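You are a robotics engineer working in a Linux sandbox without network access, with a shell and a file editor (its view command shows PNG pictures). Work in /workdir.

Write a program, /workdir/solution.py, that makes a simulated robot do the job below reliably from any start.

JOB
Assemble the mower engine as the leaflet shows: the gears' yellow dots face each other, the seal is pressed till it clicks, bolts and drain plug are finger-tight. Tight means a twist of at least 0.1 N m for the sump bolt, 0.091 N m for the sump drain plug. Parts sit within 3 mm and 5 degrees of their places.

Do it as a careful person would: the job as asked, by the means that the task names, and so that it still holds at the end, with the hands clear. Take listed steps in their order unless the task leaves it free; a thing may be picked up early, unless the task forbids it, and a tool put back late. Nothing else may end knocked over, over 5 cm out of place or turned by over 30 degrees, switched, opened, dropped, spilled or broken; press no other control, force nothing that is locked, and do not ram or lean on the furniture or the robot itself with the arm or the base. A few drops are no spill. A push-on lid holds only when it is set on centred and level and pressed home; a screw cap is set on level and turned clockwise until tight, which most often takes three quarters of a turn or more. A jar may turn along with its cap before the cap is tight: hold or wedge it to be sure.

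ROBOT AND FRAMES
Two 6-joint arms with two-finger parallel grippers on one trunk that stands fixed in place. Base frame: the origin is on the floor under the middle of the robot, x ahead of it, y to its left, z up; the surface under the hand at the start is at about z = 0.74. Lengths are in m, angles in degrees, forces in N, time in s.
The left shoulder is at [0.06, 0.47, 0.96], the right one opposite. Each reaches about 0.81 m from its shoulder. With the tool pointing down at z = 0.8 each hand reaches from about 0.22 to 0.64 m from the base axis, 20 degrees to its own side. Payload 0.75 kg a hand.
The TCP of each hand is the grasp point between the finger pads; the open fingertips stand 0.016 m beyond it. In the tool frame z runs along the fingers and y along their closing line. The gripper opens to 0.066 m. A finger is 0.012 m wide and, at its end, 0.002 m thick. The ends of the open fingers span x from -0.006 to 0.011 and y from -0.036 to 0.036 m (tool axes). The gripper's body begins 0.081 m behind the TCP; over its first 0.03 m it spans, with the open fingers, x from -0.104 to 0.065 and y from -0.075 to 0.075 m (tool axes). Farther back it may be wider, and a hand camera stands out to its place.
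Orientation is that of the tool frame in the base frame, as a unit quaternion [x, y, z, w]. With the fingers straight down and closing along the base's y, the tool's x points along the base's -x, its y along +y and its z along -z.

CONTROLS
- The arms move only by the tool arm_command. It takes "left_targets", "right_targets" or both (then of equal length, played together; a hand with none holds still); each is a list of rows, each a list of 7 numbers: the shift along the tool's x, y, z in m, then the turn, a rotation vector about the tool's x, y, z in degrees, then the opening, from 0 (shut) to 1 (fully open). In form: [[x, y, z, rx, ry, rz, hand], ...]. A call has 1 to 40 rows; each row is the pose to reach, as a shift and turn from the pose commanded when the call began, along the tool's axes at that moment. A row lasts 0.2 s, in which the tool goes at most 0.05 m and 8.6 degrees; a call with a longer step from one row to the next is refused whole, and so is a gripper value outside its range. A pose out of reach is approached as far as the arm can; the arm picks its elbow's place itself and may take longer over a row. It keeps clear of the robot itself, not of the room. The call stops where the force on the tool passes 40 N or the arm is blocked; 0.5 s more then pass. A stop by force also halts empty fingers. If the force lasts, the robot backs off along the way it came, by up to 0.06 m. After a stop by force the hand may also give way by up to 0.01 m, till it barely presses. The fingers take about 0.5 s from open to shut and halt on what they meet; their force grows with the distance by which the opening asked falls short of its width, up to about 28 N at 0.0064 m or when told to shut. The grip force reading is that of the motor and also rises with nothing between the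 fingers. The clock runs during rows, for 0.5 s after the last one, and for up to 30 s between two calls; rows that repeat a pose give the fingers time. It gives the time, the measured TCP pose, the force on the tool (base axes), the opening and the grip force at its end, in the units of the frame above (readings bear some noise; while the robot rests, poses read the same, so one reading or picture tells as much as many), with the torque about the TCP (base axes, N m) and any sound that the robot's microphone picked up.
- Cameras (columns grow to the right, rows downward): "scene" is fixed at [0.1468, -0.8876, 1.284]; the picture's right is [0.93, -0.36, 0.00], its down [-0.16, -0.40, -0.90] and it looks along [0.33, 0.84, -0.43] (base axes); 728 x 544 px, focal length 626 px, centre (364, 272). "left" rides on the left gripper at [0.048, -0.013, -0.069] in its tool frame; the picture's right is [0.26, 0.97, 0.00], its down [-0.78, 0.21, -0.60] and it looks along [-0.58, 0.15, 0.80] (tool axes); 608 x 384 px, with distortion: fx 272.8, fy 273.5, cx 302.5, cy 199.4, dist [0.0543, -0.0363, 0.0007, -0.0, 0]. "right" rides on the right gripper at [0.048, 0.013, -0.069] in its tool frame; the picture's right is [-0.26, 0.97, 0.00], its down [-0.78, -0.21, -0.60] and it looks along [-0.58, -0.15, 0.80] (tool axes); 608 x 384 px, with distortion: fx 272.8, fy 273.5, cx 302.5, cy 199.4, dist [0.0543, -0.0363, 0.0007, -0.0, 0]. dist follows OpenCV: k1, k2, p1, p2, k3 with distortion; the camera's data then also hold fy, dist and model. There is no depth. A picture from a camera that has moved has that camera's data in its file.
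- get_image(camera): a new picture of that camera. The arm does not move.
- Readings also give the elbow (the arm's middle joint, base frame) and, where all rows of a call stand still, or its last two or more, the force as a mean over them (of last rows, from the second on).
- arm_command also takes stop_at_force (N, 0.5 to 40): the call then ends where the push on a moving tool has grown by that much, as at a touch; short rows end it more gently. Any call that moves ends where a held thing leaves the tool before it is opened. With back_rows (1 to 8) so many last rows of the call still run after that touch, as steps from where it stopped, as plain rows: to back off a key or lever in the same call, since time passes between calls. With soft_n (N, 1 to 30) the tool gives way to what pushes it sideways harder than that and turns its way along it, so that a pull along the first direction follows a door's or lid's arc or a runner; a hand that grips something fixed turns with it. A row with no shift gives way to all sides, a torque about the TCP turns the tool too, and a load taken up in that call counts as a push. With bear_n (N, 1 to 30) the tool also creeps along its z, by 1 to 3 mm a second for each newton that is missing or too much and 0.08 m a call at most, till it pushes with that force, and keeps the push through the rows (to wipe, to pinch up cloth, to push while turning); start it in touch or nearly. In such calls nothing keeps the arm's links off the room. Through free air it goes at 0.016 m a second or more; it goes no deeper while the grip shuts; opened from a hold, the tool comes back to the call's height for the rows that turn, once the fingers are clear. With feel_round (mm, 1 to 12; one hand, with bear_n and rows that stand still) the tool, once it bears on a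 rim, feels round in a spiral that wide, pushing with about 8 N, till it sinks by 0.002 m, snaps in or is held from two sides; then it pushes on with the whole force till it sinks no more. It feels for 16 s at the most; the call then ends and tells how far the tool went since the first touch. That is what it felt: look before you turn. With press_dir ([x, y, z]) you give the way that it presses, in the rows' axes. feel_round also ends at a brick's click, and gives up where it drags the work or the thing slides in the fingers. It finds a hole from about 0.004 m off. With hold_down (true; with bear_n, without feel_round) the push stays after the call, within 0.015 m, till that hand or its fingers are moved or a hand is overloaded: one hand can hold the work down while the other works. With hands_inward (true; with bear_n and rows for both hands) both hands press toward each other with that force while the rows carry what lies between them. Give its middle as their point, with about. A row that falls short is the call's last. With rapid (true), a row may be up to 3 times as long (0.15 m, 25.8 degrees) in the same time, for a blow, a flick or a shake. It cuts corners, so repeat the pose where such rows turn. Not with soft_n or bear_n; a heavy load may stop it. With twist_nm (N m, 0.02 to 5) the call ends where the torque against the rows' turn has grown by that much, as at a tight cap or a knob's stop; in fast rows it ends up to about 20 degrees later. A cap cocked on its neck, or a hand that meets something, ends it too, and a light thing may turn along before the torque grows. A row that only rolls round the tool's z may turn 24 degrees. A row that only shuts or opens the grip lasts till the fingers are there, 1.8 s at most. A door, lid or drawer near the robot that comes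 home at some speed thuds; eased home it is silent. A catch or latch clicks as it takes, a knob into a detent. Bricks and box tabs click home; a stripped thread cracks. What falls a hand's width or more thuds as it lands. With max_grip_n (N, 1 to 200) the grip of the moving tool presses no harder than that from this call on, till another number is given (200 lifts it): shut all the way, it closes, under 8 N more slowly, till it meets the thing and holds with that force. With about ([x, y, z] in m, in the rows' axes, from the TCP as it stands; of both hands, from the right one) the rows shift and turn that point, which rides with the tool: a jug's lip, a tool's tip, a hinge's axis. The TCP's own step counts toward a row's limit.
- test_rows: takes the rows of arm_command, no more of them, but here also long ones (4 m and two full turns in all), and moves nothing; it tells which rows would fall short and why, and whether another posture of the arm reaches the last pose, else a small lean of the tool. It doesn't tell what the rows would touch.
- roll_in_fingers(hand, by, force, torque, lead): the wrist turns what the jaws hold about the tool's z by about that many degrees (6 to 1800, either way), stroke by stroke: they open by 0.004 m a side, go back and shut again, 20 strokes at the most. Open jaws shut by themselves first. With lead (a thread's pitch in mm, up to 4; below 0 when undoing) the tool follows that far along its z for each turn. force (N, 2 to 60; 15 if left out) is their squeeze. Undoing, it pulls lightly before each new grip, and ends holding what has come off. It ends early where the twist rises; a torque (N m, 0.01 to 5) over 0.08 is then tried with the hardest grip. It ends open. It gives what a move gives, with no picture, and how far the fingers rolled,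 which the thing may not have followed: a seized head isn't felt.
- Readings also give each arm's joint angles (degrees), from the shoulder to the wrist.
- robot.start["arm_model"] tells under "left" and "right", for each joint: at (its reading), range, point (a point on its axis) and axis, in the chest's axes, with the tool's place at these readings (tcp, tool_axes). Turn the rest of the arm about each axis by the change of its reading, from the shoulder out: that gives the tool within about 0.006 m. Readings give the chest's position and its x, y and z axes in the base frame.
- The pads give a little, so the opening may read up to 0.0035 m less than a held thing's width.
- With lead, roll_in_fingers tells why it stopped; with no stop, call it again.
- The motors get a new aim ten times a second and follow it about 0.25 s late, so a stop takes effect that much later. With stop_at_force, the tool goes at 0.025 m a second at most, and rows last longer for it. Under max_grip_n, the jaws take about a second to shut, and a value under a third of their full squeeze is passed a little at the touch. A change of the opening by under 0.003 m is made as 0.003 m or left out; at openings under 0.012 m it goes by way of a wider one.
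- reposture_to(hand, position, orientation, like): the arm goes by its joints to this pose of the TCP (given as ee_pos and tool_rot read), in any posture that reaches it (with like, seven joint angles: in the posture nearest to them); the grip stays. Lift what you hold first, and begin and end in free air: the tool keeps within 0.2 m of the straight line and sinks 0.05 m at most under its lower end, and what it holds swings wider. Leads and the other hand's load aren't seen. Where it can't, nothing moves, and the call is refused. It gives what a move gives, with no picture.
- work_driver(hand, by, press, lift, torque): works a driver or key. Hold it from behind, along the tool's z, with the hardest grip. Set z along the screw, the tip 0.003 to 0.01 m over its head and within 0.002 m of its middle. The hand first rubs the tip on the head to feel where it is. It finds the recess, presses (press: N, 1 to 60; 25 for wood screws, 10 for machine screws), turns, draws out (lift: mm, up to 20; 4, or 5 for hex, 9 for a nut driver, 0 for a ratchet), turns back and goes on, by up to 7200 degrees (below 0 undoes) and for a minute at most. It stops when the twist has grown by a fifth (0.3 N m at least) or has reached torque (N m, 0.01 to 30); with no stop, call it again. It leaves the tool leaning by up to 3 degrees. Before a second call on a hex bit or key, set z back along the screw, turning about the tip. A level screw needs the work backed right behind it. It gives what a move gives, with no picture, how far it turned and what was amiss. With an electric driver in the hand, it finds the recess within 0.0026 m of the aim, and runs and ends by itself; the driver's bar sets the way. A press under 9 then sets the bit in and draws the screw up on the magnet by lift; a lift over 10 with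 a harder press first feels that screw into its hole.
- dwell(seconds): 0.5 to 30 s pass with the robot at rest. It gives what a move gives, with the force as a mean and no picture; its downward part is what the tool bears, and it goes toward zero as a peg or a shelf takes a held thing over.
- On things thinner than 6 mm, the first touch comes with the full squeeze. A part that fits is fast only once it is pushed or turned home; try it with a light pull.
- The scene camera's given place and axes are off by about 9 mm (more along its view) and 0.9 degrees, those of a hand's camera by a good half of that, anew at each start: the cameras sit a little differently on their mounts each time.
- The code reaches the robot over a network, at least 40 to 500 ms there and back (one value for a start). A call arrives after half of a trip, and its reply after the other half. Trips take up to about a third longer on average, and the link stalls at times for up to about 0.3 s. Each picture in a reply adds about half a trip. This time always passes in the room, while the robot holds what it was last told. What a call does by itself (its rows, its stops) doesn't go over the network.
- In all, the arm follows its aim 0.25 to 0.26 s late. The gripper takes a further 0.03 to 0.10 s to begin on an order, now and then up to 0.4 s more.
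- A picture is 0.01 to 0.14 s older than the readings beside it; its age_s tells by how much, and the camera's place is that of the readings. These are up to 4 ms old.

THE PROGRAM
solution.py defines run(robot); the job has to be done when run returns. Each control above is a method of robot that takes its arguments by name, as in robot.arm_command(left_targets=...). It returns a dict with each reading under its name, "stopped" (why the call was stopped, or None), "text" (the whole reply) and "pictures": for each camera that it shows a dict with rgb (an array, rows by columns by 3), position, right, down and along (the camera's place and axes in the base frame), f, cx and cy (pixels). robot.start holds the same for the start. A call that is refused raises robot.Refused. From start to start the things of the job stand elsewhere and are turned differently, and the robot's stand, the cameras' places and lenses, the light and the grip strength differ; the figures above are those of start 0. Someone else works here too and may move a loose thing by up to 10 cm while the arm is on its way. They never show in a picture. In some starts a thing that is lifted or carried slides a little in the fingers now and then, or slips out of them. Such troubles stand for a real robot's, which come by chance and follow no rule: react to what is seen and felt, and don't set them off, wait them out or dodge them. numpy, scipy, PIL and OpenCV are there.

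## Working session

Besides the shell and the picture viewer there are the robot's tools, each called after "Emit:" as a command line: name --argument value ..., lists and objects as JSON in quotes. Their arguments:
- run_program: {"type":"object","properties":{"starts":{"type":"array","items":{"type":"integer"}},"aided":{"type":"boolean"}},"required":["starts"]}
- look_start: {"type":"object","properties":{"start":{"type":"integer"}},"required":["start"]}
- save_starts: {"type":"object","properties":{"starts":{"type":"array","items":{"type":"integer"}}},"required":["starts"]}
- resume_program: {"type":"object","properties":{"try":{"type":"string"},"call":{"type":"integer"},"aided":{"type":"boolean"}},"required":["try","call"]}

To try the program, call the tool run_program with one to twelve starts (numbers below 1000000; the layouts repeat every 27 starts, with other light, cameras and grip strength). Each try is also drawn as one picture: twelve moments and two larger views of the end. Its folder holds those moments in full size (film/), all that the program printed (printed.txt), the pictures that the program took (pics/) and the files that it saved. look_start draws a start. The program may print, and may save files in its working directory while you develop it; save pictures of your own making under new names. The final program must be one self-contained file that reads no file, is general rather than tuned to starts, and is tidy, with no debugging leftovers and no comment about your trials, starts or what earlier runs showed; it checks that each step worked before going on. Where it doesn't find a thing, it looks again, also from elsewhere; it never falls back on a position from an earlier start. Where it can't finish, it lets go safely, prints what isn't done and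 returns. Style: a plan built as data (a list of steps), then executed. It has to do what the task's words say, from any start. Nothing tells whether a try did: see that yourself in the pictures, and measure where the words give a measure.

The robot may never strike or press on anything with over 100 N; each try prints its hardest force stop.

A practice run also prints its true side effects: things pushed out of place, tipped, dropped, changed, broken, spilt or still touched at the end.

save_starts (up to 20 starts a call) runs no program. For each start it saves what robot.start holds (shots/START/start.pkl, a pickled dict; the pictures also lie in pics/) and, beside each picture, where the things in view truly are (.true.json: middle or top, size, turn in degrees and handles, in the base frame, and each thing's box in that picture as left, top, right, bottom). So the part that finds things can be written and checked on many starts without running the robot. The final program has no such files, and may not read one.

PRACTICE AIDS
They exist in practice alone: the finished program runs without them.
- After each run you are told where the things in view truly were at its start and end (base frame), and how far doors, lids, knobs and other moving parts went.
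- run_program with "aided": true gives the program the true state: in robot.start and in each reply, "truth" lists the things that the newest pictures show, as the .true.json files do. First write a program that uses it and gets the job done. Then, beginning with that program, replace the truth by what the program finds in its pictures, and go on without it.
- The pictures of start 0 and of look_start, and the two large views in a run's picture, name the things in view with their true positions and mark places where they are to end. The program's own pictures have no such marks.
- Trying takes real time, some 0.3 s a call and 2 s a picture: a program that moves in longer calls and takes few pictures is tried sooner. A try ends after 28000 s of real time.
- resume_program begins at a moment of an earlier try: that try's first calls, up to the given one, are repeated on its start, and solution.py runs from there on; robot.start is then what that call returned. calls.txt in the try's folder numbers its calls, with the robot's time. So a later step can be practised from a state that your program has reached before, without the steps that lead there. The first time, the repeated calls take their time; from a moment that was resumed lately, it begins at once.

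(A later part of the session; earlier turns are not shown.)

```bash
cd /workdir/dev/src; cat a_base.py b_camera.py c_arm.py
```

```text
"""Assembles the bottom end of a mower engine as its leaflet shows.

The robot first calibrates both arms on the grain of the bench and maps the parts by fitting
edge models to its hand cameras' pictures. Then it works through PLAN. Each part is looked at
again before it is taken, measured in the fingers, set in and checked on its seat.

Lengths are in metres and angles in radians, but for the shapes, which are drawn in millimetres.
Poses are 4 x 4 matrices in the robot's base frame.
"""
import copy
import functools
import itertools
from collections import Counter, namedtuple

import cv2
import numpy as np
from scipy.spatial.transform import Rotation

MM = 1e-3
DEG = np.pi / 180
BENCH = 0.74
UP = np.array([0.0, 0.0, 1.0])


class Trouble(Exception):
    """A step did not go as it should."""


# ---------------------------------------------------------------------------- geometry

def rot_x(a):
    c, s = np.cos(a), np.sin(a)
    return np.array([[1, 0, 0], [0, c, -s], [0, s, c]])


def rot_y(a):
    c, s = np.cos(a), np.sin(a)
    return np.array([[c, 0, s], [0, 1, 0], [-s, 0, c]])


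def rot_z(a):
    c, s = np.cos(a), np.sin(a)
    return np.array([[c, -s, 0], [s, c, 0], [0, 0, 1]])


def rot(vector):
    return cv2.Rodrigues(np.asarray(vector, float))[0]


def rotvec(matrix):
    return Rotation.from_matrix(matrix).as_rotvec()


def pose(position=(0, 0, 0), rotation=None):
    T = np.eye(4)
    T[:3, 3] = position
    if rotation is not None:
        T[:3, :3] = rotation
    return T


def inverse(T):
    return pose(-T[:3, :3].T @ T[:3, 3], T[:3, :3].T)


def carry(T, points):
    return np.asarray(points) @ T[:3, :3].T + T[:3, 3]


def shifted(T, by):
    return pose(T[:3, 3] + by, T[:3, :3])


def nudged(T, step):
    """T moved by step[:3] and turned about its own origin by step[3:], in base axes."""
    return pose(T[:3, 3] + step[:3], rot(step[3:]) @ T[:3, :3])


def turned(T, rotation, point):
    """T turned about a point."""
    return pose(point + rotation @ (T[:3, 3] - point), rotation @ T[:3, :3])


def gap(A, B):
    """The nudge that takes A to B."""
    return np.r_[B[:3, 3] - A[:3, 3], rotvec(B[:3, :3] @ A[:3, :3].T)]


def norm(v):
    return np.linalg.norm(v, axis=-1)


def unit(v):
    return v / np.maximum(norm(v), 1e-12)[..., None]


def wrap(a, period=2 * np.pi):
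    return (a + period / 2) % period - period / 2


def bearing(v):
    return np.arctan2(v[1], v[0])


def level(a):
    return np.array([np.cos(a), np.sin(a), 0.0])


def lean(T):
    return np.arccos(np.clip(T[2, 2], -1, 1))


def righting(axis, to=UP):
    """The smallest rotation that takes axis to another direction."""
    normal = np.cross(axis, to)
    return rot(unit(normal) * np.arctan2(norm(normal), axis @ to))


def tool_axes(heading, pitch=0.0):
    """Fingers down, the camera facing along heading, the tips swung that way by pitch."""
    return rot_z(heading) @ rot_y(-pitch) @ np.diag([-1.0, 1.0, -1.0])


# ---------------------------------------------------------------------------- kinematics

class Chain:
    """The six joints of one arm: waist, shoulder, elbow, forearm roll, wrist, tool roll."""

    UPPER, BEND, FORE, HAND = np.hypot(0.3, 0.06), np.arctan2(0.06, 0.3), 0.3, 0.1997
    FLANGE = np.array([[0.0, 0, 1], [0, 1, 0], [-1, 0, 0]])
    LOW = np.array([-170, -95, 22, -150, 9, -168]) * DEG
    HIGH = np.array([170, 70, 165, 150, 120, 168]) * DEG

    def __init__(self, side, shoulder):
        self.side, self.shoulder = side, shoulder

    def links(self, q, longer=(0.0, 0.0)):
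        """The tool's pose, and each joint's axis and a point on it."""
        s = self.side
        waist = rot_z(s * q[0])
        elbow = self.shoulder + (waist @ rot_y(q[1] + self.BEND))[:, 2] * (self.UPPER + longer[0])
        fore = waist @ rot_y(q[1] + q[2] - np.pi / 2)
        wrist = elbow + fore[:, 0] * (self.FORE + longer[1])
        rolled = fore @ rot_x(s * q[3])
        hand = rolled @ rot_y(q[4]) @ rot_x(s * q[5])
        axes = np.array([s * UP, waist[:, 1], waist[:, 1], s * fore[:, 0], rolled[:, 1], s * hand[:, 0]])
        points = np.array([self.shoulder, self.shoulder, elbow, wrist, wrist, wrist])
        return pose(wrist + hand[:, 0] * self.HAND, hand @ self.FLANGE), axes, points

    def forward(self, q):
        return self.links(q)[0]

    def jacobian(self, q, point=None):
        T, axes, points = self.links(q)
        return np.vstack([np.cross(axes, (T[:3, 3] if point is None else point) - points).T, axes.T])

    def weight(self, q, burden=0.0):
        """The torque on each joint of the arm's own weight, and of so many kilograms in its fingers."""
        T, axes, points = self.links(q)
        torque = np.zeros(6)
        for mass, centre, joints in ((0.8, (points[1] + points[2]) / 2, 2), (0.6, (points[2] + points[3]) / 2, 3),
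                                     (0.7, carry(T, [-0.01, 0, -0.12]), 6), (burden, carry(T, [0, 0, 0.01]), 6)):
            arm = centre - points
            torque[:joints] += (9.81 * mass * (axes[:, 1] * arm[:, 0] - axes[:, 0] * arm[:, 1]))[:joints]
        return torque

    def strain(self, q, T, burden):
        """The weight's torque on the shoulder, for stacks of joint angles with their poses."""
        elbow = self.UPPER * np.sin(q[..., 1] + self.BEND)
        wrist = elbow + self.FORE * np.sin(q[..., 1] + q[..., 2])
        offset = T[..., :2, 3] - self.shoulder[:2]
        tool = offset[..., 0] * np.cos(q[..., 0]) + offset[..., 1] * np.sin(self.side * q[..., 0])
        return 9.81 * (0.7 * elbow + 0.72 * wrist + (0.28 + burden) * tool)

    def backward(self, T):
        """The joint angles for a pose or a stack of poses, elbow up; not numbers out of reach."""
        w = T[..., :3, 3] - T[..., :3, 2] * self.HAND - self.shoulder
        d = np.where((norm(w) > 0.1) & (norm(w) < self.UPPER + self.FORE), norm(w), np.nan)
        heading = np.arctan2(w[..., 1], w[..., 0])
        at_shoulder = np.arccos((self.UPPER ** 2 + d * d - self.FORE ** 2) / (2 * self.UPPER * d))
        at_elbow = np.arccos((self.UPPER ** 2 + self.FORE ** 2 - d * d) / (2 * self.UPPER * self.FORE))
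        shoulder = np.arctan2(norm(w[..., :2]), w[..., 2]) - at_shoulder - self.BEND
        elbow = np.pi - at_elbow + self.BEND
        c, s, dip = np.cos(heading), np.sin(heading), shoulder + elbow - np.pi / 2
        fore = np.stack([c * np.cos(dip), s * np.cos(dip), -np.sin(dip), -s, c, 0 * c,
                         c * np.sin(dip), s * np.sin(dip), np.cos(dip)], -1).reshape(*d.shape, 3, 3)
        M = fore @ T[..., :3, :3] @ self.FLANGE.T
        return np.stack([self.side * heading, shoulder, elbow, self.side * np.arctan2(M[..., 1, 0], -M[..., 2, 0]),
                         np.arccos(np.clip(M[..., 0, 0], -1, 1)), self.side * np.arctan2(M[..., 0, 1], M[..., 0, 2])], -1)

    def leeway(self, q):
        """How far the joint nearest to the end of its range is from it."""
        return np.nan_to_num(np.minimum(q - self.LOW, self.HIGH - q).min(-1), nan=-1.0)

    def from_reply(self, reply, hand):
        """Joint angles that fit all of a reply's rounded readings best."""
        q = np.array(reply[hand + '_joint angles'])[[0, 1, 3, 4, 5, 6]] * DEG
        read = pose(reply[hand + '_ee_pos'], Rotation.from_quat(reply[hand + '_tool_rot']).as_matrix())
        T, _, points = self.links(q)
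        at_elbow = self.jacobian(q, points[2])[:3] * [1, 1, 0, 0, 0, 0]
        scale = np.repeat([1e4, 8e2], 3)
        A = np.vstack([self.jacobian(q) * scale[:, None], at_elbow * 1e4, np.eye(6) * 1.6e3])
        b = np.r_[gap(T, read) * scale, (reply[hand + '_elbow'] - points[2]) * 1e4, np.zeros(6)]
        return q + np.linalg.lstsq(A, b, rcond=None)[0]


# ---------------------------------------------------------------------------- cameras

class View:
    """A picture with its camera's lens and pose."""

    def __init__(self, picture):
        self.rgb = np.ascontiguousarray(picture['rgb'], np.uint8)
        u, _, vt = np.linalg.svd(np.c_[picture['right'], picture['down'], picture['along']])
        self.T = pose(picture['position'], u @ vt)
        self.focal = np.array([picture['f'], picture.get('fy', picture['f'])], float) * 1.0027
        self.centre = np.array([picture['cx'] - 0.5, picture['cy']], float)
        self.dist = np.array(picture.get('dist', np.zeros(5)), float)
        self.arm = self.q = self.tool = self.width = self.hidden = None

    @property
    def eye(self):
        return self.T[:3, 3]

    def project(self, points):
        c = (points - self.eye) @ self.T[:3, :3]
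        z = np.maximum(c[..., 2], 1e-4)
        x, y = np.clip(c[..., 0] / z, -6, 6), np.clip(c[..., 1] / z, -6, 6)
        k1, k2, p1, p2, _ = self.dist
        r2 = np.minimum(x * x + y * y, 2.2)
        k = 1 + r2 * (k1 + k2 * r2)
        return np.stack([x * k + 2 * p1 * x * y + p2 * (r2 + 2 * x * x),
                         y * k + 2 * p2 * x * y + p1 * (r2 + 2 * y * y)], -1) * self.focal + self.centre

    def hide(self, bodies, margin=3):
        """Marks the pixels that these convex bodies, given by their corners, cover."""
        self.hidden = np.zeros(self.rgb.shape[:2], np.uint8)
        for corners in bodies:
            between = corners[:, None, None] + (corners[None] - corners[:, None])[:, :, None] * np.linspace(0, 1, 7)[:, None]
            ahead = between[(between - self.eye) @ self.T[:3, 2] > 0.01]
            cv2.fillConvexPoly(self.hidden, cv2.convexHull(np.round(self.project(ahead)).astype(np.int32)), 1)
        self.hidden = cv2.dilate(self.hidden, np.ones((2 * margin + 1,) * 2, np.uint8))

    def sees(self, uv, margin=2):
        """Which pixels lie in the picture and clear of the fingers."""
        rows, cols = self.rgb.shape[:2]
        u, v = uv[..., 0], uv[..., 1]
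        inside = (u > margin) & (v > margin) & (u < cols - 1 - margin) & (v < rows - 1 - margin)
        if self.hidden is not None:
            inside &= self.hidden[np.clip(v + 0.5, 0, rows - 1).astype(int), np.clip(u + 0.5, 0, cols - 1).astype(int)] == 0
        return inside

    def tint(self, rgb):
        """Brightness and chroma against those of the bench."""
        return log_colour(rgb) - self.arm.wood

    def plan_view(self, corner, shape, cell, height=BENCH):
        """The picture laid on a level plane, rows along x and columns along y, and where it is valid."""
        grid = np.empty((*shape, 3), np.float32)
        grid[..., 0] = (corner[0] + np.arange(shape[0]) * cell)[:, None]
        grid[..., 1] = (corner[1] + np.arange(shape[1]) * cell)[None]
        grid[..., 2] = height
        uv = self.project(grid).astype(np.float32)
        return cv2.remap(self.rgb, uv[..., 0], uv[..., 1], cv2.INTER_LINEAR), self.sees(uv)


def sample(image, uv):
    """The image's values at subpixel places."""
    flat = np.asarray(uv, np.float32).reshape(-1, 2)
    count = len(flat)
    flat = np.vstack([flat, np.zeros((-count % 512 if count else 512, 2), np.float32)]).reshape(-1, 512, 2)
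    values = cv2.remap(image, flat, None, cv2.INTER_LINEAR, borderMode=cv2.BORDER_REPLICATE)
    return values.reshape(-1, *image.shape[2:])[:count].reshape(*uv.shape[:-1], *image.shape[2:])


def log_colour(rgb):
    """Logs of the ratios of red to green and of green to blue, and of the brightness."""
    return np.log(np.asarray(rgb, np.float32) + 4) @ np.array([[1, 0, 0.3], [-1, 1, 0.5], [0, -1, 0.2]], np.float32)


# ---------------------------------------------------------------------------- calibration

def wood_colour(views):
    """The colour of the bench as one camera renders it."""
    seen = [log_colour(top[valid]) for top, valid in (v.plan_view((0.32, -0.25), (70, 150), 4 * MM) for v in views)]
    seen = np.vstack(seen)
    return np.median(seen[seen[:, 0] > np.median(seen[:, 0])], axis=0)


def grain_marks(view):
    """Marks in the bench's grain: rough places, rays in the camera's frame and descriptors."""
    cell, size = 0.8 * MM, 720
    corner = view.eye[:2] + view.T[:2, 2] * 0.1 - cell * size / 2
    top, valid = view.plan_view(corner, (size, size), cell)
    woody = valid & (view.tint(cv2.blur(top, (5, 5)))[..., 0] > -0.17)
    weight = woody.astype(np.float32)
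    grey = np.log(cv2.cvtColor(top, cv2.COLOR_RGB2GRAY).astype(np.float32) + 8)
    grey = (grey - cv2.blur(grey * weight, (41, 41)) / (cv2.blur(weight, (41, 41)) + 1e-3)) * weight
    grey = np.clip(128 + 350 * grey, 0, 255).astype(np.uint8)
    sift = cv2.SIFT_create(1200, contrastThreshold=0.015, edgeThreshold=8)
    inner = (cv2.blur(weight, (13, 13)) > 0.93).astype(np.uint8)
    marks = list({k.pt: k for k in sift.detect(grey, inner)}.values())
    if len(marks) < 20:
        return None
    for k in marks:
        k.angle = 0
    marks, descriptors = sift.compute(grey, marks)
    places = corner + (np.array([k.pt[::-1] for k in marks]) - 0.25) * cell
    rays = (np.c_[places, np.full(len(places), BENCH)] - view.eye) @ view.T[:3, :3]
    return places.astype(np.float32), rays / rays[:, 2:], descriptors


def match_marks(a, b):
    """The rays to the marks that two pictures share, or None."""
    cost = (a[2] ** 2).sum(1)[:, None] + (b[2] ** 2).sum(1)[None] - 2 * a[2] @ b[2].T
    for axis in (0, 1):
        cost[np.abs(a[0][:, None, axis] - b[0][None, :, axis]) > 0.09] = 1e9
    rows, best = np.arange(len(cost)), cost.argmin(1)
    first = cost[rows, best]
    cost[rows, best] = 1e9
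    good = np.flatnonzero((first < 0.62 * cost.min(1)) & (first < 1e8))
    if len(good) < 14:
        return None
    _, agree = cv2.findHomography(a[0][good] / MM, b[0][best[good]] / MM, cv2.RANSAC, 1.2)
    if agree is None or agree.sum() < 14:
        return None
    good = good[agree[:, 0] > 0]
    good = good[::1 + len(good) // 90]
    return a[1][good], b[1][best[good]]


def on_bench(T, rays):
    """Where rays meet the bench, how that changes with the camera's pose, and a pixel's size there."""
    d = rays @ T[:3, :3].T
    arm = d * ((BENCH - T[2, 3]) / d[:, 2:])
    slide = np.concatenate([np.broadcast_to(np.eye(2), (len(d), 2, 2)), -(d[:, :2] / d[:, 2:])[..., None]], 2)
    pixel = norm(arm) ** 1.5 / np.sqrt(T[2, 3] - BENCH) / 273
    return T[:2, 3] + arm[:, :2], np.concatenate([slide, np.cross(arm[:, None], slide)], 2), pixel


def shared_marks(views):
    """For each two pictures that overlap, the rays to the marks that they share."""
    marks = [grain_marks(v) for v in views]
    pairs = {}
    for (i, a), (j, b) in itertools.combinations(enumerate(marks), 2):
        if a and b and norm(np.median(a[0], 0) - np.median(b[0], 0)) < 0.27:
            pairs[i, j] = match_marks(a, b)
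    return {pair: rays for pair, rays in pairs.items() if rays}


def calibrate(arms, views):
    """Fits the arms' errors so that the marks in the bench's grain fall together in all pictures.

    Returns the median of what the arms' models leave unexplained in the cameras' places.
    """
    for arm in arms:
        arm.wood = wood_colour([v for v in views if v.arm is arm])
    pairs = shared_marks(views)
< truncated lines 359-375 >
...ra_pose(v.q)
            slope = np.array([gap(model, v.arm.camera_pose(v.q, v.arm.errors + 1e-4 * e)) for e in np.eye(each)]).T * 1e4
            miss, noise = gap(model, v.T), loose * np.repeat([0.2 * MM, 0.04 * DEG], 3)
            w = 1 / noise / np.sqrt(1 + ((miss / noise) ** 2).sum() / 20)
            J = np.c_[np.eye(6), -slope] * w[:, None]
            at = np.r_[6 * i + np.arange(6), 6 * count + each * arms.index(v.arm) + np.arange(each)]
            H[np.ix_(at, at)] += J.T @ J
            g[at] += J.T @ (miss * w)
            left.append(norm(miss[:3]))
        H[6 * count:, 6 * count:] += np.diag(spread ** -2)
        g[6 * count:] += np.concatenate([arm.errors for arm in arms]) / spread ** 2
        step = -np.linalg.solve(H, g)
        for i, v in enumerate(views):
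            v.T = nudged(v.T, step[6 * i:6 * i + 6])
        for arm, change in zip(arms, step[6 * count:].reshape(len(arms), -1)):
            arm.errors = arm.errors + change
        for i, v in enumerate(views):
            if norm(v.eye - v.arm.camera_pose(v.q)[:3, 3]) > 2 * MM * loose:
                v.arm.place(v)
                pairs = {pair: rays for pair, rays in pairs.items() if i not in pair}
    for v in views:
        v.arm.place(v)
    return np.median(left)


# ---------------------------------------------------------------------------- arms

OPEN, SHOULDER = 66 * MM, np.eye(6)[1]
FINGER = np.array([(9.0, 0, 15.2), (-0.3, 0, 14.9), (-1.7, 0, 13.2), (8.8, 2.1, 14.2), (-1.2, 2.1, 13.6),
                   (-22.8, 5.9, -45.5), (20, 5, -40), (20.6, 27.7, -44.4), (-14, 24, -45),
                   (-26, 8, -60), (14, 8, -60), (15, 30, -60), (-18, 30, -60)]) * MM


def finger_corners(width):
    """The corners of the two fingers in the tool's frame."""
    return [(FINGER + [0, width / 2, 0]) * [1, side, 1] for side in (1, -1)]


def eased(count):
    return [t * t * (3 - 2 * t) for t in np.arange(1, count + 1) / count]


class Arm:
    """One arm with its camera. Its poses are true ones, by way of the calibrated errors."""

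    # joint zeros, camera's place and turn, give under weight, base's place and lean, link lengths
    SPREAD = np.r_[np.array([0.7, 0.7, 0.7, 4, 3, 2]) * DEG, [5 * MM] * 3, np.array([0.5, 0.5, 0.1]) * DEG,
                   np.array([0.1, 0.15, 0.1]) * DEG, [2 * MM] * 3, [0.3 * DEG] * 2, [1 * MM] * 2]
    # how far a joint trails its aim, how much it gives to a N m, and how its resting place scatters
    PLAY = np.array([0.15, 0.75, 0.38, 0.15, 0.17, 0.15]) * DEG
    GIVE = np.array([0, 0.195, 0.08, 0.5, 0.5, 0]) * DEG
    SPRING = np.array([1.3, 0.26, 0.14, 3, 0.8, 3]) * DEG
    SCATTER = np.array([0.06, 0.1, 0.11, 0.08, 0.13, 0.1]) * DEG
    # the torque (N m) against which the shoulder still rises freely
    STRENGTH = 9.35

    def __init__(self, robot, hand):
        self.robot, self.hand = robot, hand
        self.side = -1 if hand == 'left' else 1
        self.chain = Chain(self.side, np.array([0.06, -0.47 * self.side, 0.96]))
        self.errors, self.tips, self.wood, self.heard = np.zeros(len(self.SPREAD)), np.eye(4), None, ''
        self.read(robot.start)
        self.mount = inverse(self.chain.forward(self.q)) @ View(robot.start['pictures'][hand]).T
        self.aim, self.sure, self.opening, self.burden = self.q.copy(), False, OPEN, 0.0
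        self.leads = np.array([-self.PLAY, self.PLAY])

    def read(self, reply):
        self.q = self.chain.from_reply(reply, self.hand)
        self.width = reply[self.hand + '_gripper_width']
        self.force = np.array(reply[self.hand + '_contact_force'])
        self.heard += str(reply.get('heard') or '')
        return reply

    def hand_pose(self, q, e):
        bent = q + e[:6] + np.r_[0, e[12:14], 0, e[14], 0] * self.chain.weight(q)
        T = turned(self.chain.links(bent, e[20:22])[0], rot([e[18], e[19], 0]), self.chain.shoulder)
        return shifted(T, e[15:18])

    def camera_pose(self, q, errors=None):
        e = self.errors if errors is None else errors
        return self.hand_pose(q, e) @ nudged(self.mount, e[6:12])

    def tool_pose(self, q):
        return self.hand_pose(q, self.errors) @ self.tips

    @property
    def tool(self):
        return self.tool_pose(self.q)

    @property
    def strained(self):
        return self.chain.strain(self.q, self.tool, self.burden) > self.STRENGTH

    def joints_for(self, T):
        """The readings at which the tool truly has this pose; None out of reach."""
        q = self.rough_joints(T)
        if self.chain.leeway(q) < -5 * DEG:
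            return None
        for _ in range(3):
            q = q + np.linalg.solve(self.chain.jacobian(q + self.errors[:6]), gap(self.tool_pose(q), T))
        return q if self.chain.leeway(q) > 0 and norm(gap(self.tool_pose(q), T)) < 1e-4 else None

    def rough_joints(self, T):
        moved = T.copy()
        moved[..., :3, 3] -= self.errors[15:18] + T[..., :3, 2] * self.tips[2, 3]
        return self.chain.backward(moved) - self.errors[:6]

    def sag(self, q):
        """The joints give twice as much to a load as to the weight that their motors know of."""
        return -self.GIVE * self.chain.weight(q, 2 * self.burden)

    def rows_between(self, a, b):
        way = gap(self.chain.forward(a), self.chain.forward(b))
        rolls_only = np.abs(a - b)[:5].max() < 1e-9
        return max(norm(way[:3]) / 0.042, norm(way[3:]) / ((18 if rolls_only else 7.5) * DEG), 1e-6)

    def bridged(self, aims):
        """These aims, with more between those that are too far apart for one row."""
        return [q for a, b in zip([self.aim, *aims], aims) for q in np.linspace(a, b, int(self.rows_between(a, b) / 1.1) + 2)[1:]]

    def send(self, aims, opening=None, **options):
        """Plays joint aims as rows; says whether all of them ran."""
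        aims, opening = self.bridged(aims), self.opening if opening is None else opening
        for first in range(0, len(aims), 40):
            back = inverse(self.chain.forward(self.aim))
            steps = [back @ self.chain.forward(q) for q in aims[first:first + 40]]
            rows = [[*map(float, T[:3, 3]), *map(float, rotvec(T[:3, :3]) / DEG), float(np.clip(opening / OPEN, 0, 1))]
                    for T in steps]
            self.reply = self.read(self.robot.arm_command(**{self.hand + '_targets': rows}, **options))
            self.aim, self.opening = aims[first:first + 40][-1], opening
            trace(self)  #dev
            if self.reply['stopped'] or 'out of reach' in self.reply['text']:
                self.aim, self.sure = self.q + self.sag(self.q), False
                return False
        return True

    def resume(self):
        """Makes the commanded pose known again after a stop."""
        if not self.sure:
            self.aim = self.q + self.sag(self.q)
            T = self.chain.forward(self.aim)
            try:
                self.read(self.robot.reposture_to(hand=self.hand, position=T[:3, 3].tolist(),
                                                  orientation=Rotation.from_matrix(T[:3, :3]).as_quat().tolist()))
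                self.sure = True
            except self.robot.Refused:
                pass

    def follow(self, path, extra=0.0, free=True, **options):
        """Leads the joints through these readings, each by as much as its friction asks."""
        self.resume()
        steps = np.diff([self.q, *path], axis=0)
        travel = np.abs(steps).sum(0)
        lead, aims = self.leads.mean(0), []
        for q, step in zip(path, steps):
            lead = np.where((travel > 0.04 * DEG) & (step != 0), np.where(step > 0, self.leads[1], self.leads[0]), lead)
            aims.append(q + self.sag(q) + lead + extra)
        ran = self.send(aims, **options)
        if ran and free:
            short = np.clip(path[-1] - self.q, -0.5 * DEG, 0.5 * DEG) * (travel > 1.5 * DEG)
            self.leads += short * (0.15 * (self.leads == lead) + 0.1)
        return ran

    def paced(self, way, pace):
        """Rows along a close-set way of readings, with a gentle start and end."""
        rows = np.cumsum([0, *map(self.rows_between, way, way[1:])])
        count = int(rows[-1] / pace) + 4
        speeds = np.minimum(np.minimum(np.arange(count), np.arange(count)[::-1]) + 0.7, 3)
        return list(np.array([np.interp(np.cumsum(speeds) / speeds.sum() * rows[-1], rows, joint) for joint in np.transpose(way)]).T)

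    def ladder(self, q):
        """Readings from these straight up, or up by the shoulder where the arm cannot."""
        rungs = [q]
        while len(rungs) < 15:
            higher = self.joints_for(shifted(self.tool_pose(rungs[-1]), UP * 15 * MM))
            steady = higher is not None and np.abs(higher - rungs[-1]).max() < 12 * DEG
            rungs.append(higher if steady else rungs[-1] - SHOULDER * 1.5 * DEG)
        return rungs

    def readings(self, poses):
        path = [self.joints_for(T) for T in poses]
        if any(q is None for q in path):
            raise Trouble('the %s arm does not reach' % self.hand)
        return path

    def glide(self, T, speed=0.06, free=True):
        """Goes in a straight line to this pose."""
        self.resume()
        start = self.tool
        way = gap(start, T)
        rows = int(max(norm(way[:3]), norm(way[3:]) * 0.2) / speed / 0.2) + 2
        return self.follow(self.readings([nudged(start, way * t) for t in eased(rows)]), free=free)

    def settle(self, T, point, slack, patience):
        """Trims the pose till it is within slack of T, as seen at a point, by the joints that do it best.

        The rows of slack weigh a nudge. As the joints come to rest by chance, the slack grows with the tries.
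        """
        in_tool, extra = carry(inverse(T), point), np.zeros(6)
        for attempt in range(4 * patience):
            here = self.tool @ pose(in_tool)
            miss = slack @ gap(here, T @ pose(in_tool))
            if norm(miss) < 1 + (attempt / patience) ** 2:
                return
            J = slack @ self.chain.jacobian(self.q + self.errors[:6], here[:3, 3])
            options, stiff = [], self.chain.strain(self.q, here, self.burden) > self.STRENGTH + 0.4
            for chosen in np.array(list(itertools.product((0, 1), repeat=6)))[1:]:
                A = J * chosen
                step = np.linalg.solve(A.T @ A + np.eye(6) / (10 * DEG) ** 2, A.T @ miss)
                if step[1] >= 0 or not stiff:
                    options.append((norm(miss - A @ step) ** 2 + ((A * self.SCATTER) ** 2).sum(), step))
            goal = self.q + min(options, key=lambda option: option[0])[1]
            if not self.follow([goal], extra):
                break
            extra = 0.8 * extra + 0.35 * np.clip(goal - self.q, -0.4 * DEG, 0.4 * DEG)
        raise Trouble('the %s arm is held up' % self.hand)

    def arc(self, q, point):
        """The nudge of a point of the tool, and the joints' turn, as the shoulder alone lifts it by a metre."""
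        nudge = self.chain.jacobian(q + self.errors[:6], point)[:, 1]
        return nudge / nudge[2], SHOULDER / nudge[2]

    def poise(self, T, point, slack, height=3 * MM):
        """Settles just above a pose, on the arc along which the shoulder alone takes a point of the tool down to it."""
        q, = self.readings([T])
        nudge, turn = self.arc(q, point)
        above, upward = self.tool_pose(q + turn * height), np.eye(6)[2]
        self.glide(above, 0.03)
        self.settle(above, point + nudge[:3] * height, slack @ (np.eye(6) - np.outer(nudge - upward, upward)), 10)

    def dip(self, depth):
        """Goes down by the shoulder alone, which strays least."""
        turn = self.arc(self.q, self.tool[:3, 3])[1]
        self.follow([self.q - turn * depth * t for t in eased(6)], free=False)

    def bear(self, T, force, rows=4):
        """Leans on what the tool touches at this pose with a straight force."""
        self.resume()
        q, = self.readings([T])
        torque = self.chain.jacobian(q + self.errors[:6])[:3].T @ force
        aim = q + self.sag(q) + self.SPRING * torque + self.PLAY * np.tanh(self.SPRING * torque / self.PLAY)
        return self.send([self.aim + (aim - self.aim) * t for t in eased(rows)] + [aim])

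    def shove(self, T, most):
        """Leans on what lies under the tool, harder whenever it sinks no more, till the tool is down at this pose."""
        for force in np.arange(8, most + 1, 6):
            before = np.inf
            while 0 < (height := self.tool[2, 3] - T[2, 3]) < before - 0.5 * MM:
                ran, before = self.bear(shifted(T, UP * height), -UP * force), height
                note('bear', force, gap(T, self.tool) / SCALE, self.force)  #dev
                if not ran:
                    return

    def relax(self):
        self.bear(self.tool, np.zeros(3), 3)

    def haul(self, T):
        """Lifts a heavy load to the height of this pose and draws it in till the shoulder has strength to spare.

        Far out the shoulder only creeps, so the elbow does the lifting.
        """
        across = np.cross(UP, unit((T[:3, 3] - self.chain.shoulder) * [1, 1, 0]))
        kept, free = np.vstack([np.r_[across, 0, 0, 0], np.eye(6)[2:]]), [0, 2, 3, 4, 5]
        for _ in range(250):
            below = T[2, 3] - self.tool[2, 3]
            if not self.strained and below < 12 * MM:
                return
            for rise in (30 * MM, 10 * MM, 0, -10 * MM):
                q, goal = self.q.copy(), shifted(T, UP * min(rise - below, 0))
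                for _ in range(3):
                    q[free] += np.linalg.solve((kept @ self.chain.jacobian(q))[:, free], kept @ gap(self.tool_pose(q), goal))
                if self.chain.leeway(q) > -3 * DEG:
                    break
            aim = q + self.sag(q) - SHOULDER * 2.3 * DEG
            if not self.send([self.aim + (aim - self.aim) * t for t in eased(6)] + [aim] * 24):
                break
            note('haul', self.q / DEG, self.tool[2, 3] - T[2, 3], float(self.chain.strain(self.q, self.tool, self.burden)))  #dev
        raise Trouble('the %s arm cannot lift its load' % self.hand)

    def grip(self, opening):
        self.send([self.aim] * 3, opening)

    def roll(self, angle, opening, **options):
        """Sets the fingers, then rolls them clockwise; says whether they got all the way."""
        return self.send([self.aim] * 2 + [self.aim + np.eye(6)[5] * self.side * angle], opening, **options)

    def look(self):
        view = View(self.robot.get_image(camera=self.hand)['pictures'][self.hand])
        seen = self.chain.backward(view.T @ inverse(self.mount))
        if np.abs(seen - self.q).max() > 0.06 * DEG:
            self.q = seen
        view.arm, view.q, view.width = self, self.q.copy(), self.width
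        return self.place(view)

    def place(self, view):
        view.tool, view.T = self.tool_pose(view.q), self.camera_pose(view.q)
        view.hide([carry(view.tool, corners) for corners in finger_corners(view.width)])
        return view
```

```bash
cd /workdir/dev/src; cat j_shop.py
```

```text
# ---------------------------------------------------------------------------- the work

PAD, TIP = np.array([4, 0, 13]) * MM, np.array([4, 0, 15]) * MM
SEEN, PLAIN, FLUSH = 0.62, 0.85, 2 * MM


def slacks(sideways, height, tilt, spin):
    """Weights for a nudge, from how much is allowed in mm and degrees."""
    return np.diag(1 / np.r_[np.array([sideways, sideways, height]) * MM, np.array([tilt, tilt, spin]) * DEG])


class Load:
    """A thing in the fingers."""

    def __init__(self, arm, thing, hold, grip):
        self.arm, self.thing, self.hold, self.origin, self.score = arm, thing, hold, thing.T, 1.0
        inside = inverse(arm.tool) @ thing.T
        pinched = carry(inside, carry(grip, PAD))
        if not hold.roll:
            inside = turned(inside, righting(inside[:3, 2], unit(inside[:3, 2] * [1, 0, 1])), pinched)
        if thing.kind in THREADED:
            inside = spun(inside, wrap(bearing(inside[1, :2]) - 90 * DEG, 60 * DEG))
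        self.inside = shifted(inside, [0, -pinched[1], 0])

    @property
    def T(self):
        return self.arm.tool @ self.inside

    @property
    def grip(self):
        return inverse(self.inside)

    @property
    def lost(self):
        return self.score < 0.5 or self.arm.width < (0.75 * self.hold.width - 1.5) * MM

    def tool_for(self, T):
        return T @ self.grip

    def measure(self, others):
        """Looks how the thing lies in the fingers now, where it may have slid or swung."""
        view = self.arm.look()
        axes, pinch, own = view.tool[:3, :3], carry(view.tool, PAD), self.T[:3, 2]

        def drawn(T):
            thing, lever = self.thing.at(T), T[:3, 3] - pinch
            likely = np.vstack([freedom((0.7, 0.3, 0.7), (2 if thing.kind == 'gasket' else 0.5, 2, 0), axes, lever),
                                np.r_[np.cross(own, lever), own] * DEG])
            thing.T = refine(T, sightings(thing, [view], others, 8 * MM), likely, (5, 3, 2, 1.5, 1.5))
            return rate(thing, sightings(thing, [view], others), others), thing.T

        score, T = drawn(self.T)
        if score < 0.9 * self.score:
            sights = sightings(self.thing.at(self.T), [view], others, 25 * MM)
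            swings = [axes[:, 1] * a for a in range(-32, 33, 4)]
            if self.thing.kind == 'gasket':
                swings += [axis * a for axis in (own, axes[:, 0]) for a in range(-12, 13, 2)]
            slides = np.array([np.r_[axes @ [x, 0, z], 0, 0, 0] for x in range(-8, 9) for z in range(-10, 11)]) * MM
            other = drawn(search([turned(self.T, rot(swing * DEG), pinch) for swing in swings], sights, slides, 1.5 * MM)[0])
            note('slid?', score, other[0], gap(self.inside, inverse(view.tool) @ other[1]) / SCALE)  #dev
            score, T = other if other[0] > score + 0.1 else (score, T)
        note('measure', self.thing.kind, gap(self.inside, inverse(view.tool) @ T) / SCALE, score, self.arm.width / MM, view=view, things=[self.thing.at(T)])  #dev
        self.inside, self.score = inverse(view.tool) @ T if score > 0.5 else self.inside, score

    def check(self, others):
        self.measure(others)
        if self.lost:
            raise Trouble('the %s is not in the fingers' % self.thing.kind)


class Shop:
    """The two arms and what is known of the things on the bench."""

    def __init__(self, robot):
        self.robot = robot
        self.arms = [Arm(robot, hand) for hand in ('left', 'right')]
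        self.things, self.mounted, self.bench, self.surveys = [], [], None, 0
        self.busy, self.load = None, None

    @property
    def loose(self):
        return [thing for thing in self.things if thing.kind not in FIXTURES and thing not in self.mounted]

    def others(self, without):
        return [thing for thing in self.things if thing is not without]

    def relief(self, without=None):
        return Relief(self.others(without))

    def place_of(self, step, height):
        for thing in self.things:
            if thing.kind == 'crankcase':
                return thing.T @ pose(np.r_[step.at, height] * MM, rot_z(step.turn))
        raise Trouble('the crankcase is not to be seen')

    # ------------------------------------------------------------------------ getting about

    def move(self, arm, goal, opening=None):
        """Brings an arm to these readings by a way that is clear of everything, and sets the fingers once it is up."""
        load, opening = self.load if self.load and self.load.arm is arm else None, arm.opening if opening is None else opening
        relief, points = self.relief(load and load.thing), hand_points(max(arm.width, opening))
        if load:
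            points = np.vstack([points, load.thing.at(load.inside).points(400)])

        def room(way):
            return relief.room(np.array([arm.tool_pose(q) for q in way]), points, 0.6, 12 * MM)

        def across(i, j, arch):
            t = np.linspace(0, 1, int(np.abs((up[i] - down[j]) * [3, 3, 2, 1, 1, 0.7]).sum() / (5 * DEG)) + 3)[:, None]
            return up[i] + (down[j] - up[i]) * t - np.sin(np.pi * t) * SHOULDER * arch * 5 * DEG

        if arm is not self.busy:
            # A stop of the other arm may have reset this one's commanded pose.
            self.busy, arm.sure = arm, False
        arm.resume()
        if load and arm.strained:
            self.draw_in()
        up, down = arm.ladder(arm.q), arm.ladder(goal)
        rungs = [range(room(ladder).argmax(), len(ladder), 2) for ladder in (up, down)]
        best = -1.0, None
        for choice in sorted(itertools.product(*rungs, (0, 1, 2, 4)), key=lambda c: c[0] + c[1] + 2.5 * c[2]):
            best = max(best, (room(across(*choice)).min(), choice))
            if best[0] > 11 * MM:
                break
        note('move', arm.hand, best) if best[0] < 11 * MM else 0  #dev
        if best[0] < 2 * MM:
            raise Trouble('there is no clear way for the %s arm' % arm.hand)
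        i, j, _ = best[1]
        rising, over, sinking = (arm.paced(way, pace) if len(way) > 1 else []
                                 for way, pace in ((up[:i + 1], 0.55), (across(*best[1]), 1.0), (down[j::-1], 0.55)))
        onward = over + sinking + [goal]
        for path, fingers in [(rising, arm.opening), (onward, opening)] if rising and opening > arm.opening else [(rising + onward, opening)]:
            if not arm.follow(path, opening=fingers):
                raise Trouble('the %s arm was stopped on its way' % arm.hand)

    def draw_in(self):
        """Hauls the load toward the shoulder, high enough to pass over what is in the way."""
        arm, relief = self.load.arm, self.relief(self.load.thing)
        inward, points = unit((arm.chain.shoulder - arm.tool[:3, 3]) * [1, 1, 0]), self.load.thing.at(self.load.inside).points()
        for rise in np.arange(30, 150, 10) * MM:
            way = np.array([shifted(arm.tool, UP * rise + inward * step * MM) for step in range(-10, 120, 10)])
            if relief.room(way, points, 0.6, 12 * MM).min() > 11 * MM:
                break
        arm.haul(shifted(arm.tool, UP * rise))

    def travel(self, arm, T, opening=None):
        """Brings a tool to a pose, with the other arm out of the way."""
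        goal = arm.joints_for(T)
        if goal is None:
            raise Trouble('the %s arm does not reach' % arm.hand)
        self.park([other for other in self.arms if other is not arm])
        self.move(arm, goal, opening)

    def stand_over(self, point, tip, opening, rise, without=None, swing=0.0, shunned=()):
        """Brings a point of a hand over a point, as upright as it reaches; returns the arm and its pose down there."""
        relief, options = self.relief(without), []
        for arm in self.arms:
            outward = bearing(point - arm.chain.shoulder)
            for slant, turn in [(0, turn) for turn in range(-150, 151, 15)] + [(slant, 0) for slant in range(2, 31, 2)]:
                tool = pose(point, tool_axes(outward + turn * DEG, slant * DEG)) @ pose(-tip)
                sweep = np.array([spun(tool, angle) for angle in (-swing, 0, swing)])
                cost = awkwardness(arm, sweep, rise, relief, opening).max() + slant / 4 + abs(turn) / 90
                cost += sum(12 * np.exp(-norm(carry(tool, arm.mount[:3, 3]) - view.eye) / (60 * MM)) for view in shunned)
                options.append((cost + 0.5 * (arm is not self.busy), arm, tool))
        cost, arm, tool = cheapest(options)
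        note('stand', arm.hand, cost, float(np.arccos(-tool[2, 2]) / DEG))  #dev
        if not np.isfinite(cost):
            raise Trouble('no hand reaches the engine')
        self.travel(arm, shifted(tool, UP * rise), opening)
        return arm, tool

    def park(self, arms):
        for arm in sorted(arms, key=lambda arm: -arm.side * arm.tool[1, 3]):
            if np.abs(arm.q - station(arm, *PARK))[:5].max() > 5 * DEG:
                self.move(arm, station(arm, *PARK))

    # ------------------------------------------------------------------------ looking

    def survey(self):
        """Pictures of the whole bench from both hands, each time from other places."""
        aside = np.array([3, 0, 0, 0, 0, 12]) * DEG * (0, 1, -1, 2, -2)[self.surveys % 5]
        views, self.surveys = [], self.surveys + 1
        self.park(self.arms)
        for arm in self.arms:
            for place in SURVEY:
                self.move(arm, np.clip(station(arm, *place) + aside, Chain.LOW, Chain.HIGH), OPEN)
                views.append(arm.look())
            self.park([arm])
        return views

    def get_ready(self):
        views = self.survey()
        if calibrate(self.arms, views) > 0.5 * MM:
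            views += self.survey()
            calibrate(self.arms, views)
        for arm in self.arms:
            find_fingertips(arm, views)
        self.things, self.bench = find_all(views, EVERYTHING, [])
        keep(self, views)  #dev

    def take_stock(self):
        """Looks the bench over again, and seeks the things that are not where they were."""
        views = self.survey()
        for thing in self.loose:
            seen = fit(thing, views, self.things)
            note('stock', thing.kind, thing.middle, seen.score) if seen.score < 0.9 else 0  #dev
            if seen.score > 0.8:
                thing.T = seen.T
            else:
                self.things.remove(thing)
        missing = Counter(EVERYTHING) - Counter(thing.kind for thing in self.things)
        found = find_all(views, list(missing.elements()), self.things, self.bench)[0]
        note('found', *[(t.kind, t.middle / MM, float(lean(t.T) / DEG), t.score) for t in found])  #dev
        self.things += found
        keep(self, views)  #dev

    def recognise(self, arm, thing):
        """Looks whether a thing is still about where it was, and notes more exactly where."""
        view = arm.look()
        seen = fit(thing, [view], self.things, 3 * MM, respin=False)
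        if seen.score < 0.85:
            other = fit(thing, [view], self.things, 12 * MM)
            seen = other if other.score > seen.score + 0.1 else seen
        note('recognise', thing.kind, gap(thing.T, seen.T) / SCALE, seen.score, view=view, things=[seen])  #dev
        if seen.score < SEEN:
            raise Trouble('the %s is not where it was' % thing.kind)
        thing.T = seen.T

    def gauge(self, step, thing):
        """Looks how high a part stands over its seat; from elsewhere too, if that is not plain to see."""
        seat, others, views = self.place_of(step, step.seat), self.others(thing), []
        there = thing.at(spun(seat, bearing((inverse(seat) @ thing.T)[:, 0])))
        ahead = np.array([-0.6, 0, 0.8]) * max(65 * MM, 1.3 * thing.radius)
        for attempt in range(3):
            if attempt or step.kind in BROAD:
                self.stand_over(there.middle, ahead, OPEN, 0.0, shunned=views)
            views.append(self.busy.look())
            seen = fit_on_axis(there, views, others, max(step.release - step.seat, 24) * MM)
            proud = (carry(seen.T, feet(step.kind))[:, 2] - seat[2, 3]).max()
            note('gauge', thing.kind, gap(seat, seen.T) / SCALE, proud / MM, seen.score, view=views[-1], things=[seen])  #dev
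            if seen.score > PLAIN and (attempt or not FLUSH < proud < 2 * FLUSH):
                break
        if seen.score < (0.8 if step.kind in BROAD else SEEN):
            self.mounted.remove(thing)
            raise Trouble('the %s does not show in its place' % step.kind)
        thing.T = seen.T
        return proud

    # ------------------------------------------------------------------------ handling

    def close_on(self, thing, pick):
        """From right above, goes down to a thing and grips it."""
        arm, tool = pick.arm, thing.T @ pick.grip
        near = shifted(tool, UP * np.clip(thing.points()[:, 2].max() - carry(tool, PAD)[2] + 5 * MM, 8 * MM, 22 * MM))
        arm.glide(near)
        arm.settle(near, carry(near, PAD), slacks(1, 1.5, 1.5, 1.5), 5)
        arm.glide(tool, 0.03)
        arm.settle(tool, carry(tool, PAD), slacks(1, 0.7, 1.5, 1.5), 6)
        note('at grip', gap(arm.tool, tool) / SCALE)  #dev
        self.recognise(arm, thing)
        if norm(carry(thing.T @ pick.grip, PAD) - carry(tool, PAD)) > 4 * MM:
            raise Trouble('the %s has moved under the fingers' % thing.kind)
        arm.grip(GENTLE.get(thing.kind, 0.0))
        arm.burden = BURDENS.get(thing.kind, 0.0)
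        self.load = Load(arm, thing, pick.hold, squared(pick.grip, pick.hold))
        note('shut', arm.width / MM, arm.reply[arm.hand + '_finger_force'], gap(inverse(pick.grip), self.load.inside) / SCALE)  #dev

    def take(self, thing, pick):
        arm, relief = pick.arm, self.relief(thing)
        widths = np.minimum(pick.hold.across * MM + np.array([14, 10, 6]) * MM, OPEN)
        _, opening = cheapest((awkwardness(arm, thing.T @ pick.grip[None], HOVER, relief, w)[0] - w / (8 * MM), w) for w in widths)
        self.travel(arm, shifted(thing.T @ pick.grip, UP * HOVER), opening)
        self.recognise(arm, thing)
        self.close_on(thing, pick)
        if arm.strained:
            self.draw_in()
        else:
            arm.glide(shifted(arm.tool, UP * HOVER))
        self.load.check(self.others(thing))

    def let_go(self, rise):
        load, arm = self.load, self.load.arm
        arm.relax()
        load.thing.T, self.load, arm.burden = load.T, None, 0.0
        arm.grip(min(max(load.hold.across * MM, arm.width) + 5 * MM, OPEN))
        arm.glide(shifted(arm.tool, UP * rise))

    def put_down(self, T):
        load, arm = self.load, self.load.arm
        self.travel(arm, shifted(load.tool_for(T), UP * HOVER))
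        load.measure(self.others(load.thing))
        arm.glide(shifted(load.tool_for(T), UP * 6 * MM))
        arm.settle(shifted(load.tool_for(T), UP * 6 * MM), T[:3, 3], slacks(1.5, 2, 1, 3), 3)
        arm.glide(shifted(load.tool_for(T), UP * -1 * MM), 0.02, free=False)
        note('down', gap(load.T, T) / SCALE)  #dev
        self.let_go(HOVER)
        load.thing.T = pose([*load.thing.T[:2, 3], T[2, 3]], T[:3, :3])

    def lay_aside(self):
        """Sets the load down on a free place, or else where it came from."""
        load = self.load
        routes = Routes(self, next(step for step in PLAN if step.kind == load.thing.kind), load.thing)
        spot = None if load.thing.kind in BROAD else routes.stopover(load.arm, load.grip, load.hold)[1]
        self.put_down(load.origin if spot is None else spot)

    def uncover(self, thing):
        """Lays aside what lies on a thing."""
        for other in self.loose:
            resting = other.at(shifted(other.T, -UP * 2 * MM))
            if other.middle[2] > thing.middle[2] + MM and overlap(thing, [resting]) > 0.1:
                self.take(other, Routes(self, next(step for step in PLAN if step.kind == other.kind), other).easiest())
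                self.lay_aside()
                self.recognise(self.busy, other)

    def bring(self, routes, detour):
        """Carries the load over its place and returns its pose for letting go; or sets it down for a better grip."""
        load, arm = self.load, self.load.arm
        for _ in range(4):
            grip = load.grip
            cost, goal = routes.seating(arm, grip, load.hold)
            onward, spot = routes.stopover(arm, grip, load.hold) if cost > routes.least + detour else (np.inf, None)
            if onward + detour < cost:
                self.put_down(spot)
                return self.recognise(arm, load.thing)
            if not np.isfinite(cost):
                break
            self.travel(arm, shifted(load.tool_for(goal), UP * routes.rise))
            load.check(self.others(load.thing))
            if norm(gap(grip, load.grip)[3:]) < 3 * DEG:
                return goal
        raise Trouble('the %s lies badly in the fingers' % load.thing.kind)

    def fetch(self, step):
        """Brings a part for this step over its place; returns its pose for letting go."""
        parts = [thing for thing in self.loose if thing.kind == step.kind]
        if not parts:
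            raise Trouble('the %s is not to be seen' % step.kind)
        for thing in parts:
            self.uncover(thing)
        for detour in DETOUR * np.array([1, 4, 8, 100]):
            options = [Routes(self, step, thing) for thing in parts]
            pick, routes = min(((routes.best_pick(detour), routes) for routes in options), key=lambda option: option[0].cost)
            note('pick', step.kind, pick.arm.hand, pick.cost, pick.hold, float(np.arccos(-(routes.thing.T @ pick.grip)[2, 2]) / DEG))  #dev
            if not np.isfinite(pick.cost):
                break
            self.take(routes.thing, pick)
            goal, parts = self.bring(routes, detour), [routes.thing]
            if goal is not None:
                return goal
        raise Trouble('no hand can bring the %s to its place' % step.kind)

    # ------------------------------------------------------------------------ fitting

    def mount(self, step):
        goal = self.fetch(step)
        Insertion(self, step, goal).run()
        self.mounted.append(self.load.thing)
        self.let_go(max(HOVER, clearance(step, step.release)))

    def screw(self, step, thing, proud):
        """Turns a hexagon clockwise, stroke by stroke, till the wrist twice in a row feels it tight."""
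        hold, seat, tip = HOLDS[step.kind][0], self.place_of(step, step.seat), np.array([0, 0, 11 * MM])
        opening = (hold.across + 7) * MM
        arm, home = self.stand_over(carry(seat, UP * (hold.floor + 5.5) * MM), tip, opening, HOVER + proud, thing, 60 * DEG)
        stroke = (120 if home[2, 2] < -np.cos(7 * DEG) else 60) * DEG
        arm.glide(spun(shifted(home, UP * (proud + 14 * MM)), -stroke / 2))
        tight = 0
        for count in range(int(10 * 360 * DEG / stroke)):
            tool = spun(shifted(home, UP * max(proud - THREAD * count * stroke / (360 * DEG), 0)), -stroke / 2)
            if count == 0 or not arm.sure:
                arm.glide(tool, 0.03)
            arm.settle(tool, carry(tool, tip), slacks(1.6, 1.5, 4, 4), 3)
            before = arm.q[5]  #dev
            tight = 0 if arm.roll(stroke, 0.0, twist_nm=0.15) else tight + 1
            gripped = 0.75 * hold.width < arm.width / MM < hold.across + 1
            note('stroke', count, (arm.q[5] - before) / DEG, arm.width / MM, gap(arm.tool, tool)[:3] / MM, arm.force) if tight or not gripped or count % 8 == 0 else 0  #dev
            if tight:
                arm.grip(opening)
            else:
                arm.roll(-stroke, opening)
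            if tight == 2 or not gripped:
                break
        arm.glide(shifted(home, UP * HOVER))
        if tight < 2 or not gripped:
            raise Trouble('the %s does not get tight' % step.kind)

    def press(self, step, thing, proud):
        """Presses a part home with the fingertips."""
        top = carry(self.place_of(step, step.seat), UP * thing.shape.high[2])
        rise = max(HOVER, proud + 12 * MM, clearance(step, step.seat + thing.shape.high[2] / MM))
        arm, home = self.stand_over(top, TIP, PRESSING[step.kind] * MM, rise, thing)
        arm.settle(shifted(home, UP * rise), top + UP * rise, slacks(1, 2, 1, 3), 4)
        arm.poise(shifted(home, UP * proud), top + UP * proud, slacks(0.8, 1.5, 1, 3))
        arm.dip(3 * MM + np.clip(proud, 2 * MM, 6 * MM))
        if proud > 10 * MM:
            arm.glide(shifted(home, UP * 2 * MM), 0.015, free=False)
        arm.shove(shifted(home, -UP * 3 * MM), 26 if step.finish else 14)
        note('pressed', gap(home, arm.tool) / SCALE, arm.force)  #dev
        arm.relax()
        arm.glide(shifted(home, UP * rise))

    def secure(self, step, thing):
        """Finishes a part that has been set in; says whether it is home, or has to be set in anew."""
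        proud, finish = self.gauge(step, thing), step.finish
        if proud > FLUSH and step.kind in PRESSING:
            finish = 'press'
        if finish:
            getattr(self, finish)(step, thing, proud)
            proud = self.gauge(step, thing)
        seat = self.place_of(step, step.seat)
        spin = bearing((inverse(seat) @ thing.T)[:, 0])
        if proud < FLUSH * (1.75 if step.kind in (*THREADED, 'gasket') else 1.25) and (abs(spin) < 3 * DEG or step.kind not in KEYED):
            thing.T = spun(seat, spin)
            return True
        if step.finish:
            raise Trouble('the %s does not go home' % step.kind)
        return False

    # ------------------------------------------------------------------------ the job

    def free_hands(self):
        """Sets down what a hand may still hold."""
        if self.load:
            self.load.measure(self.others(self.load.thing))
            if self.load.arm.width > 2 * MM and not (self.load.lost and self.load.thing.kind in GENTLE):
                self.lay_aside()
        self.load = None
        for arm in self.arms:
            arm.burden = 0.0

    def carry_out(self, number, step):
        troubled = False
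        for _ in range(ATTEMPTS):
            try:
                self.free_hands()
                if len(self.mounted) == number:
                    if troubled:
                        self.take_stock()
                    self.mount(step)
                if self.secure(step, self.mounted[number]):
                    return
                note('AGAIN')  #dev
                self.mounted.pop()
                troubled = False
            except Trouble as trouble:
                note('TROUBLE', trouble)  #dev
                print('Trouble: %s.' % trouble)
                troubled = True
        raise Trouble('the %s could not be fitted' % step.kind)


class Insertion:
    """Leads the load down its axis to the pose for letting go."""

    def __init__(self, shop, step, goal):
        self.load, self.arm, self.others = shop.load, shop.load.arm, shop.others(shop.load.thing)
        self.step, self.goal, self.feet = step, goal, feet(step.kind)
        self.slack = slacks(0.5, 1.2, *((0.5, 0.25) if step.kind in BROAD else (1, 1 if step.kind in KEYED else 4)))

    def part_at(self, height):
        return shifted(self.goal, UP * (height - self.step.release) * MM)

    def tool_at(self, height):
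        return self.load.tool_for(self.part_at(height))

    @property
    def height(self):
        return (carry(self.load.T, self.feet)[:, 2].max() - self.goal[2, 3]) / MM + self.step.release

    @property
    def astray(self):
        return norm((carry(self.load.T, self.feet) - carry(self.goal, self.feet))[:, :2]).max() > 3 * MM

    def enters(self, mouth, attempt):
        """Tries a mouth, each time a little elsewhere; says whether the part is in it."""
        arm, step = self.arm, self.step
        part = shifted(self.part_at(mouth), level(attempt * 137.5 * DEG) * np.sqrt(max(attempt - 1, 0)) * 0.6 * MM)
        if attempt:
            arm.glide(shifted(arm.tool, UP * max(mouth + 4 - self.height, 1) * MM), 0.03)
        arm.poise(self.load.tool_for(part), part[:3, 3], self.slack)
        note('over mouth', gap(self.load.T, part) / SCALE)  #dev
        arm.dip((self.height - max(mouth - 8, step.release - 2.5)) * MM)
        note('dipped', self.height - mouth, gap(self.load.T, self.part_at(self.height)) / SCALE, arm.force)  #dev
        inside = max(mouth - 4, step.release + 2)
        arm.shove(self.tool_at(inside - 0.5), min(step.force, 14 + 6 * attempt))
        self.load.measure(self.others)
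        return self.height < inside and not self.astray and (step.kind != 'plug' or self.caught())

    def caught(self):
        """The plug has nothing to guide it, so it gets its first turn here; then it has to withstand a light pull."""
        arm, part = self.arm, self.part_at(self.height - 2.5)
        arm.follow(arm.readings([self.load.tool_for(spun(part, -FIRST_TURN * t)) for t in eased(10)]), free=False)
        before = self.height
        arm.glide(shifted(arm.tool, UP * 6 * MM), 0.02, free=False)
        note('pulled', self.height - before, self.arm.force)  #dev
        return self.height < before + 2

    def run(self):
        arm, step = self.arm, self.step
        for mouth in step.mouths:
            if not any(self.enters(mouth, attempt) or self.load.lost for attempt in range(8)):
                raise Trouble('the %s does not go in' % step.kind)
            if self.load.lost:
                return
        if self.height > step.release + 1.5 and step.kind != 'plug':
            arm.glide(self.tool_at(step.release - 3 * (step.release == step.seat)), 0.03, free=False)
            if step.release > CRANK_STEP:
                arm.settle(self.tool_at(step.release), self.goal[:3, 3], self.slack, 4)
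            arm.shove(self.tool_at(step.release + 1.5), step.force)
        note('seated', self.height - step.release, gap(self.load.T, self.part_at(self.height)) / SCALE, arm.force)  #dev


def run(robot):
    shop, done = Shop(robot), 0
    try:
        shop.get_ready()
        for number, step in enumerate(PLAN):
            shop.carry_out(number, step)
            done += 1
    except (Trouble, robot.Refused) as trouble:
        print('Stopped, as %s. Not done: %s.' % (trouble, ', '.join(step.kind for step in PLAN[done:])))
    for tidy in (shop.free_hands, lambda: shop.park(shop.arms)):
        try:
            tidy()
        except (Trouble, robot.Refused) as trouble:
            print('The hands may not be clear, as %s.' % trouble)
```

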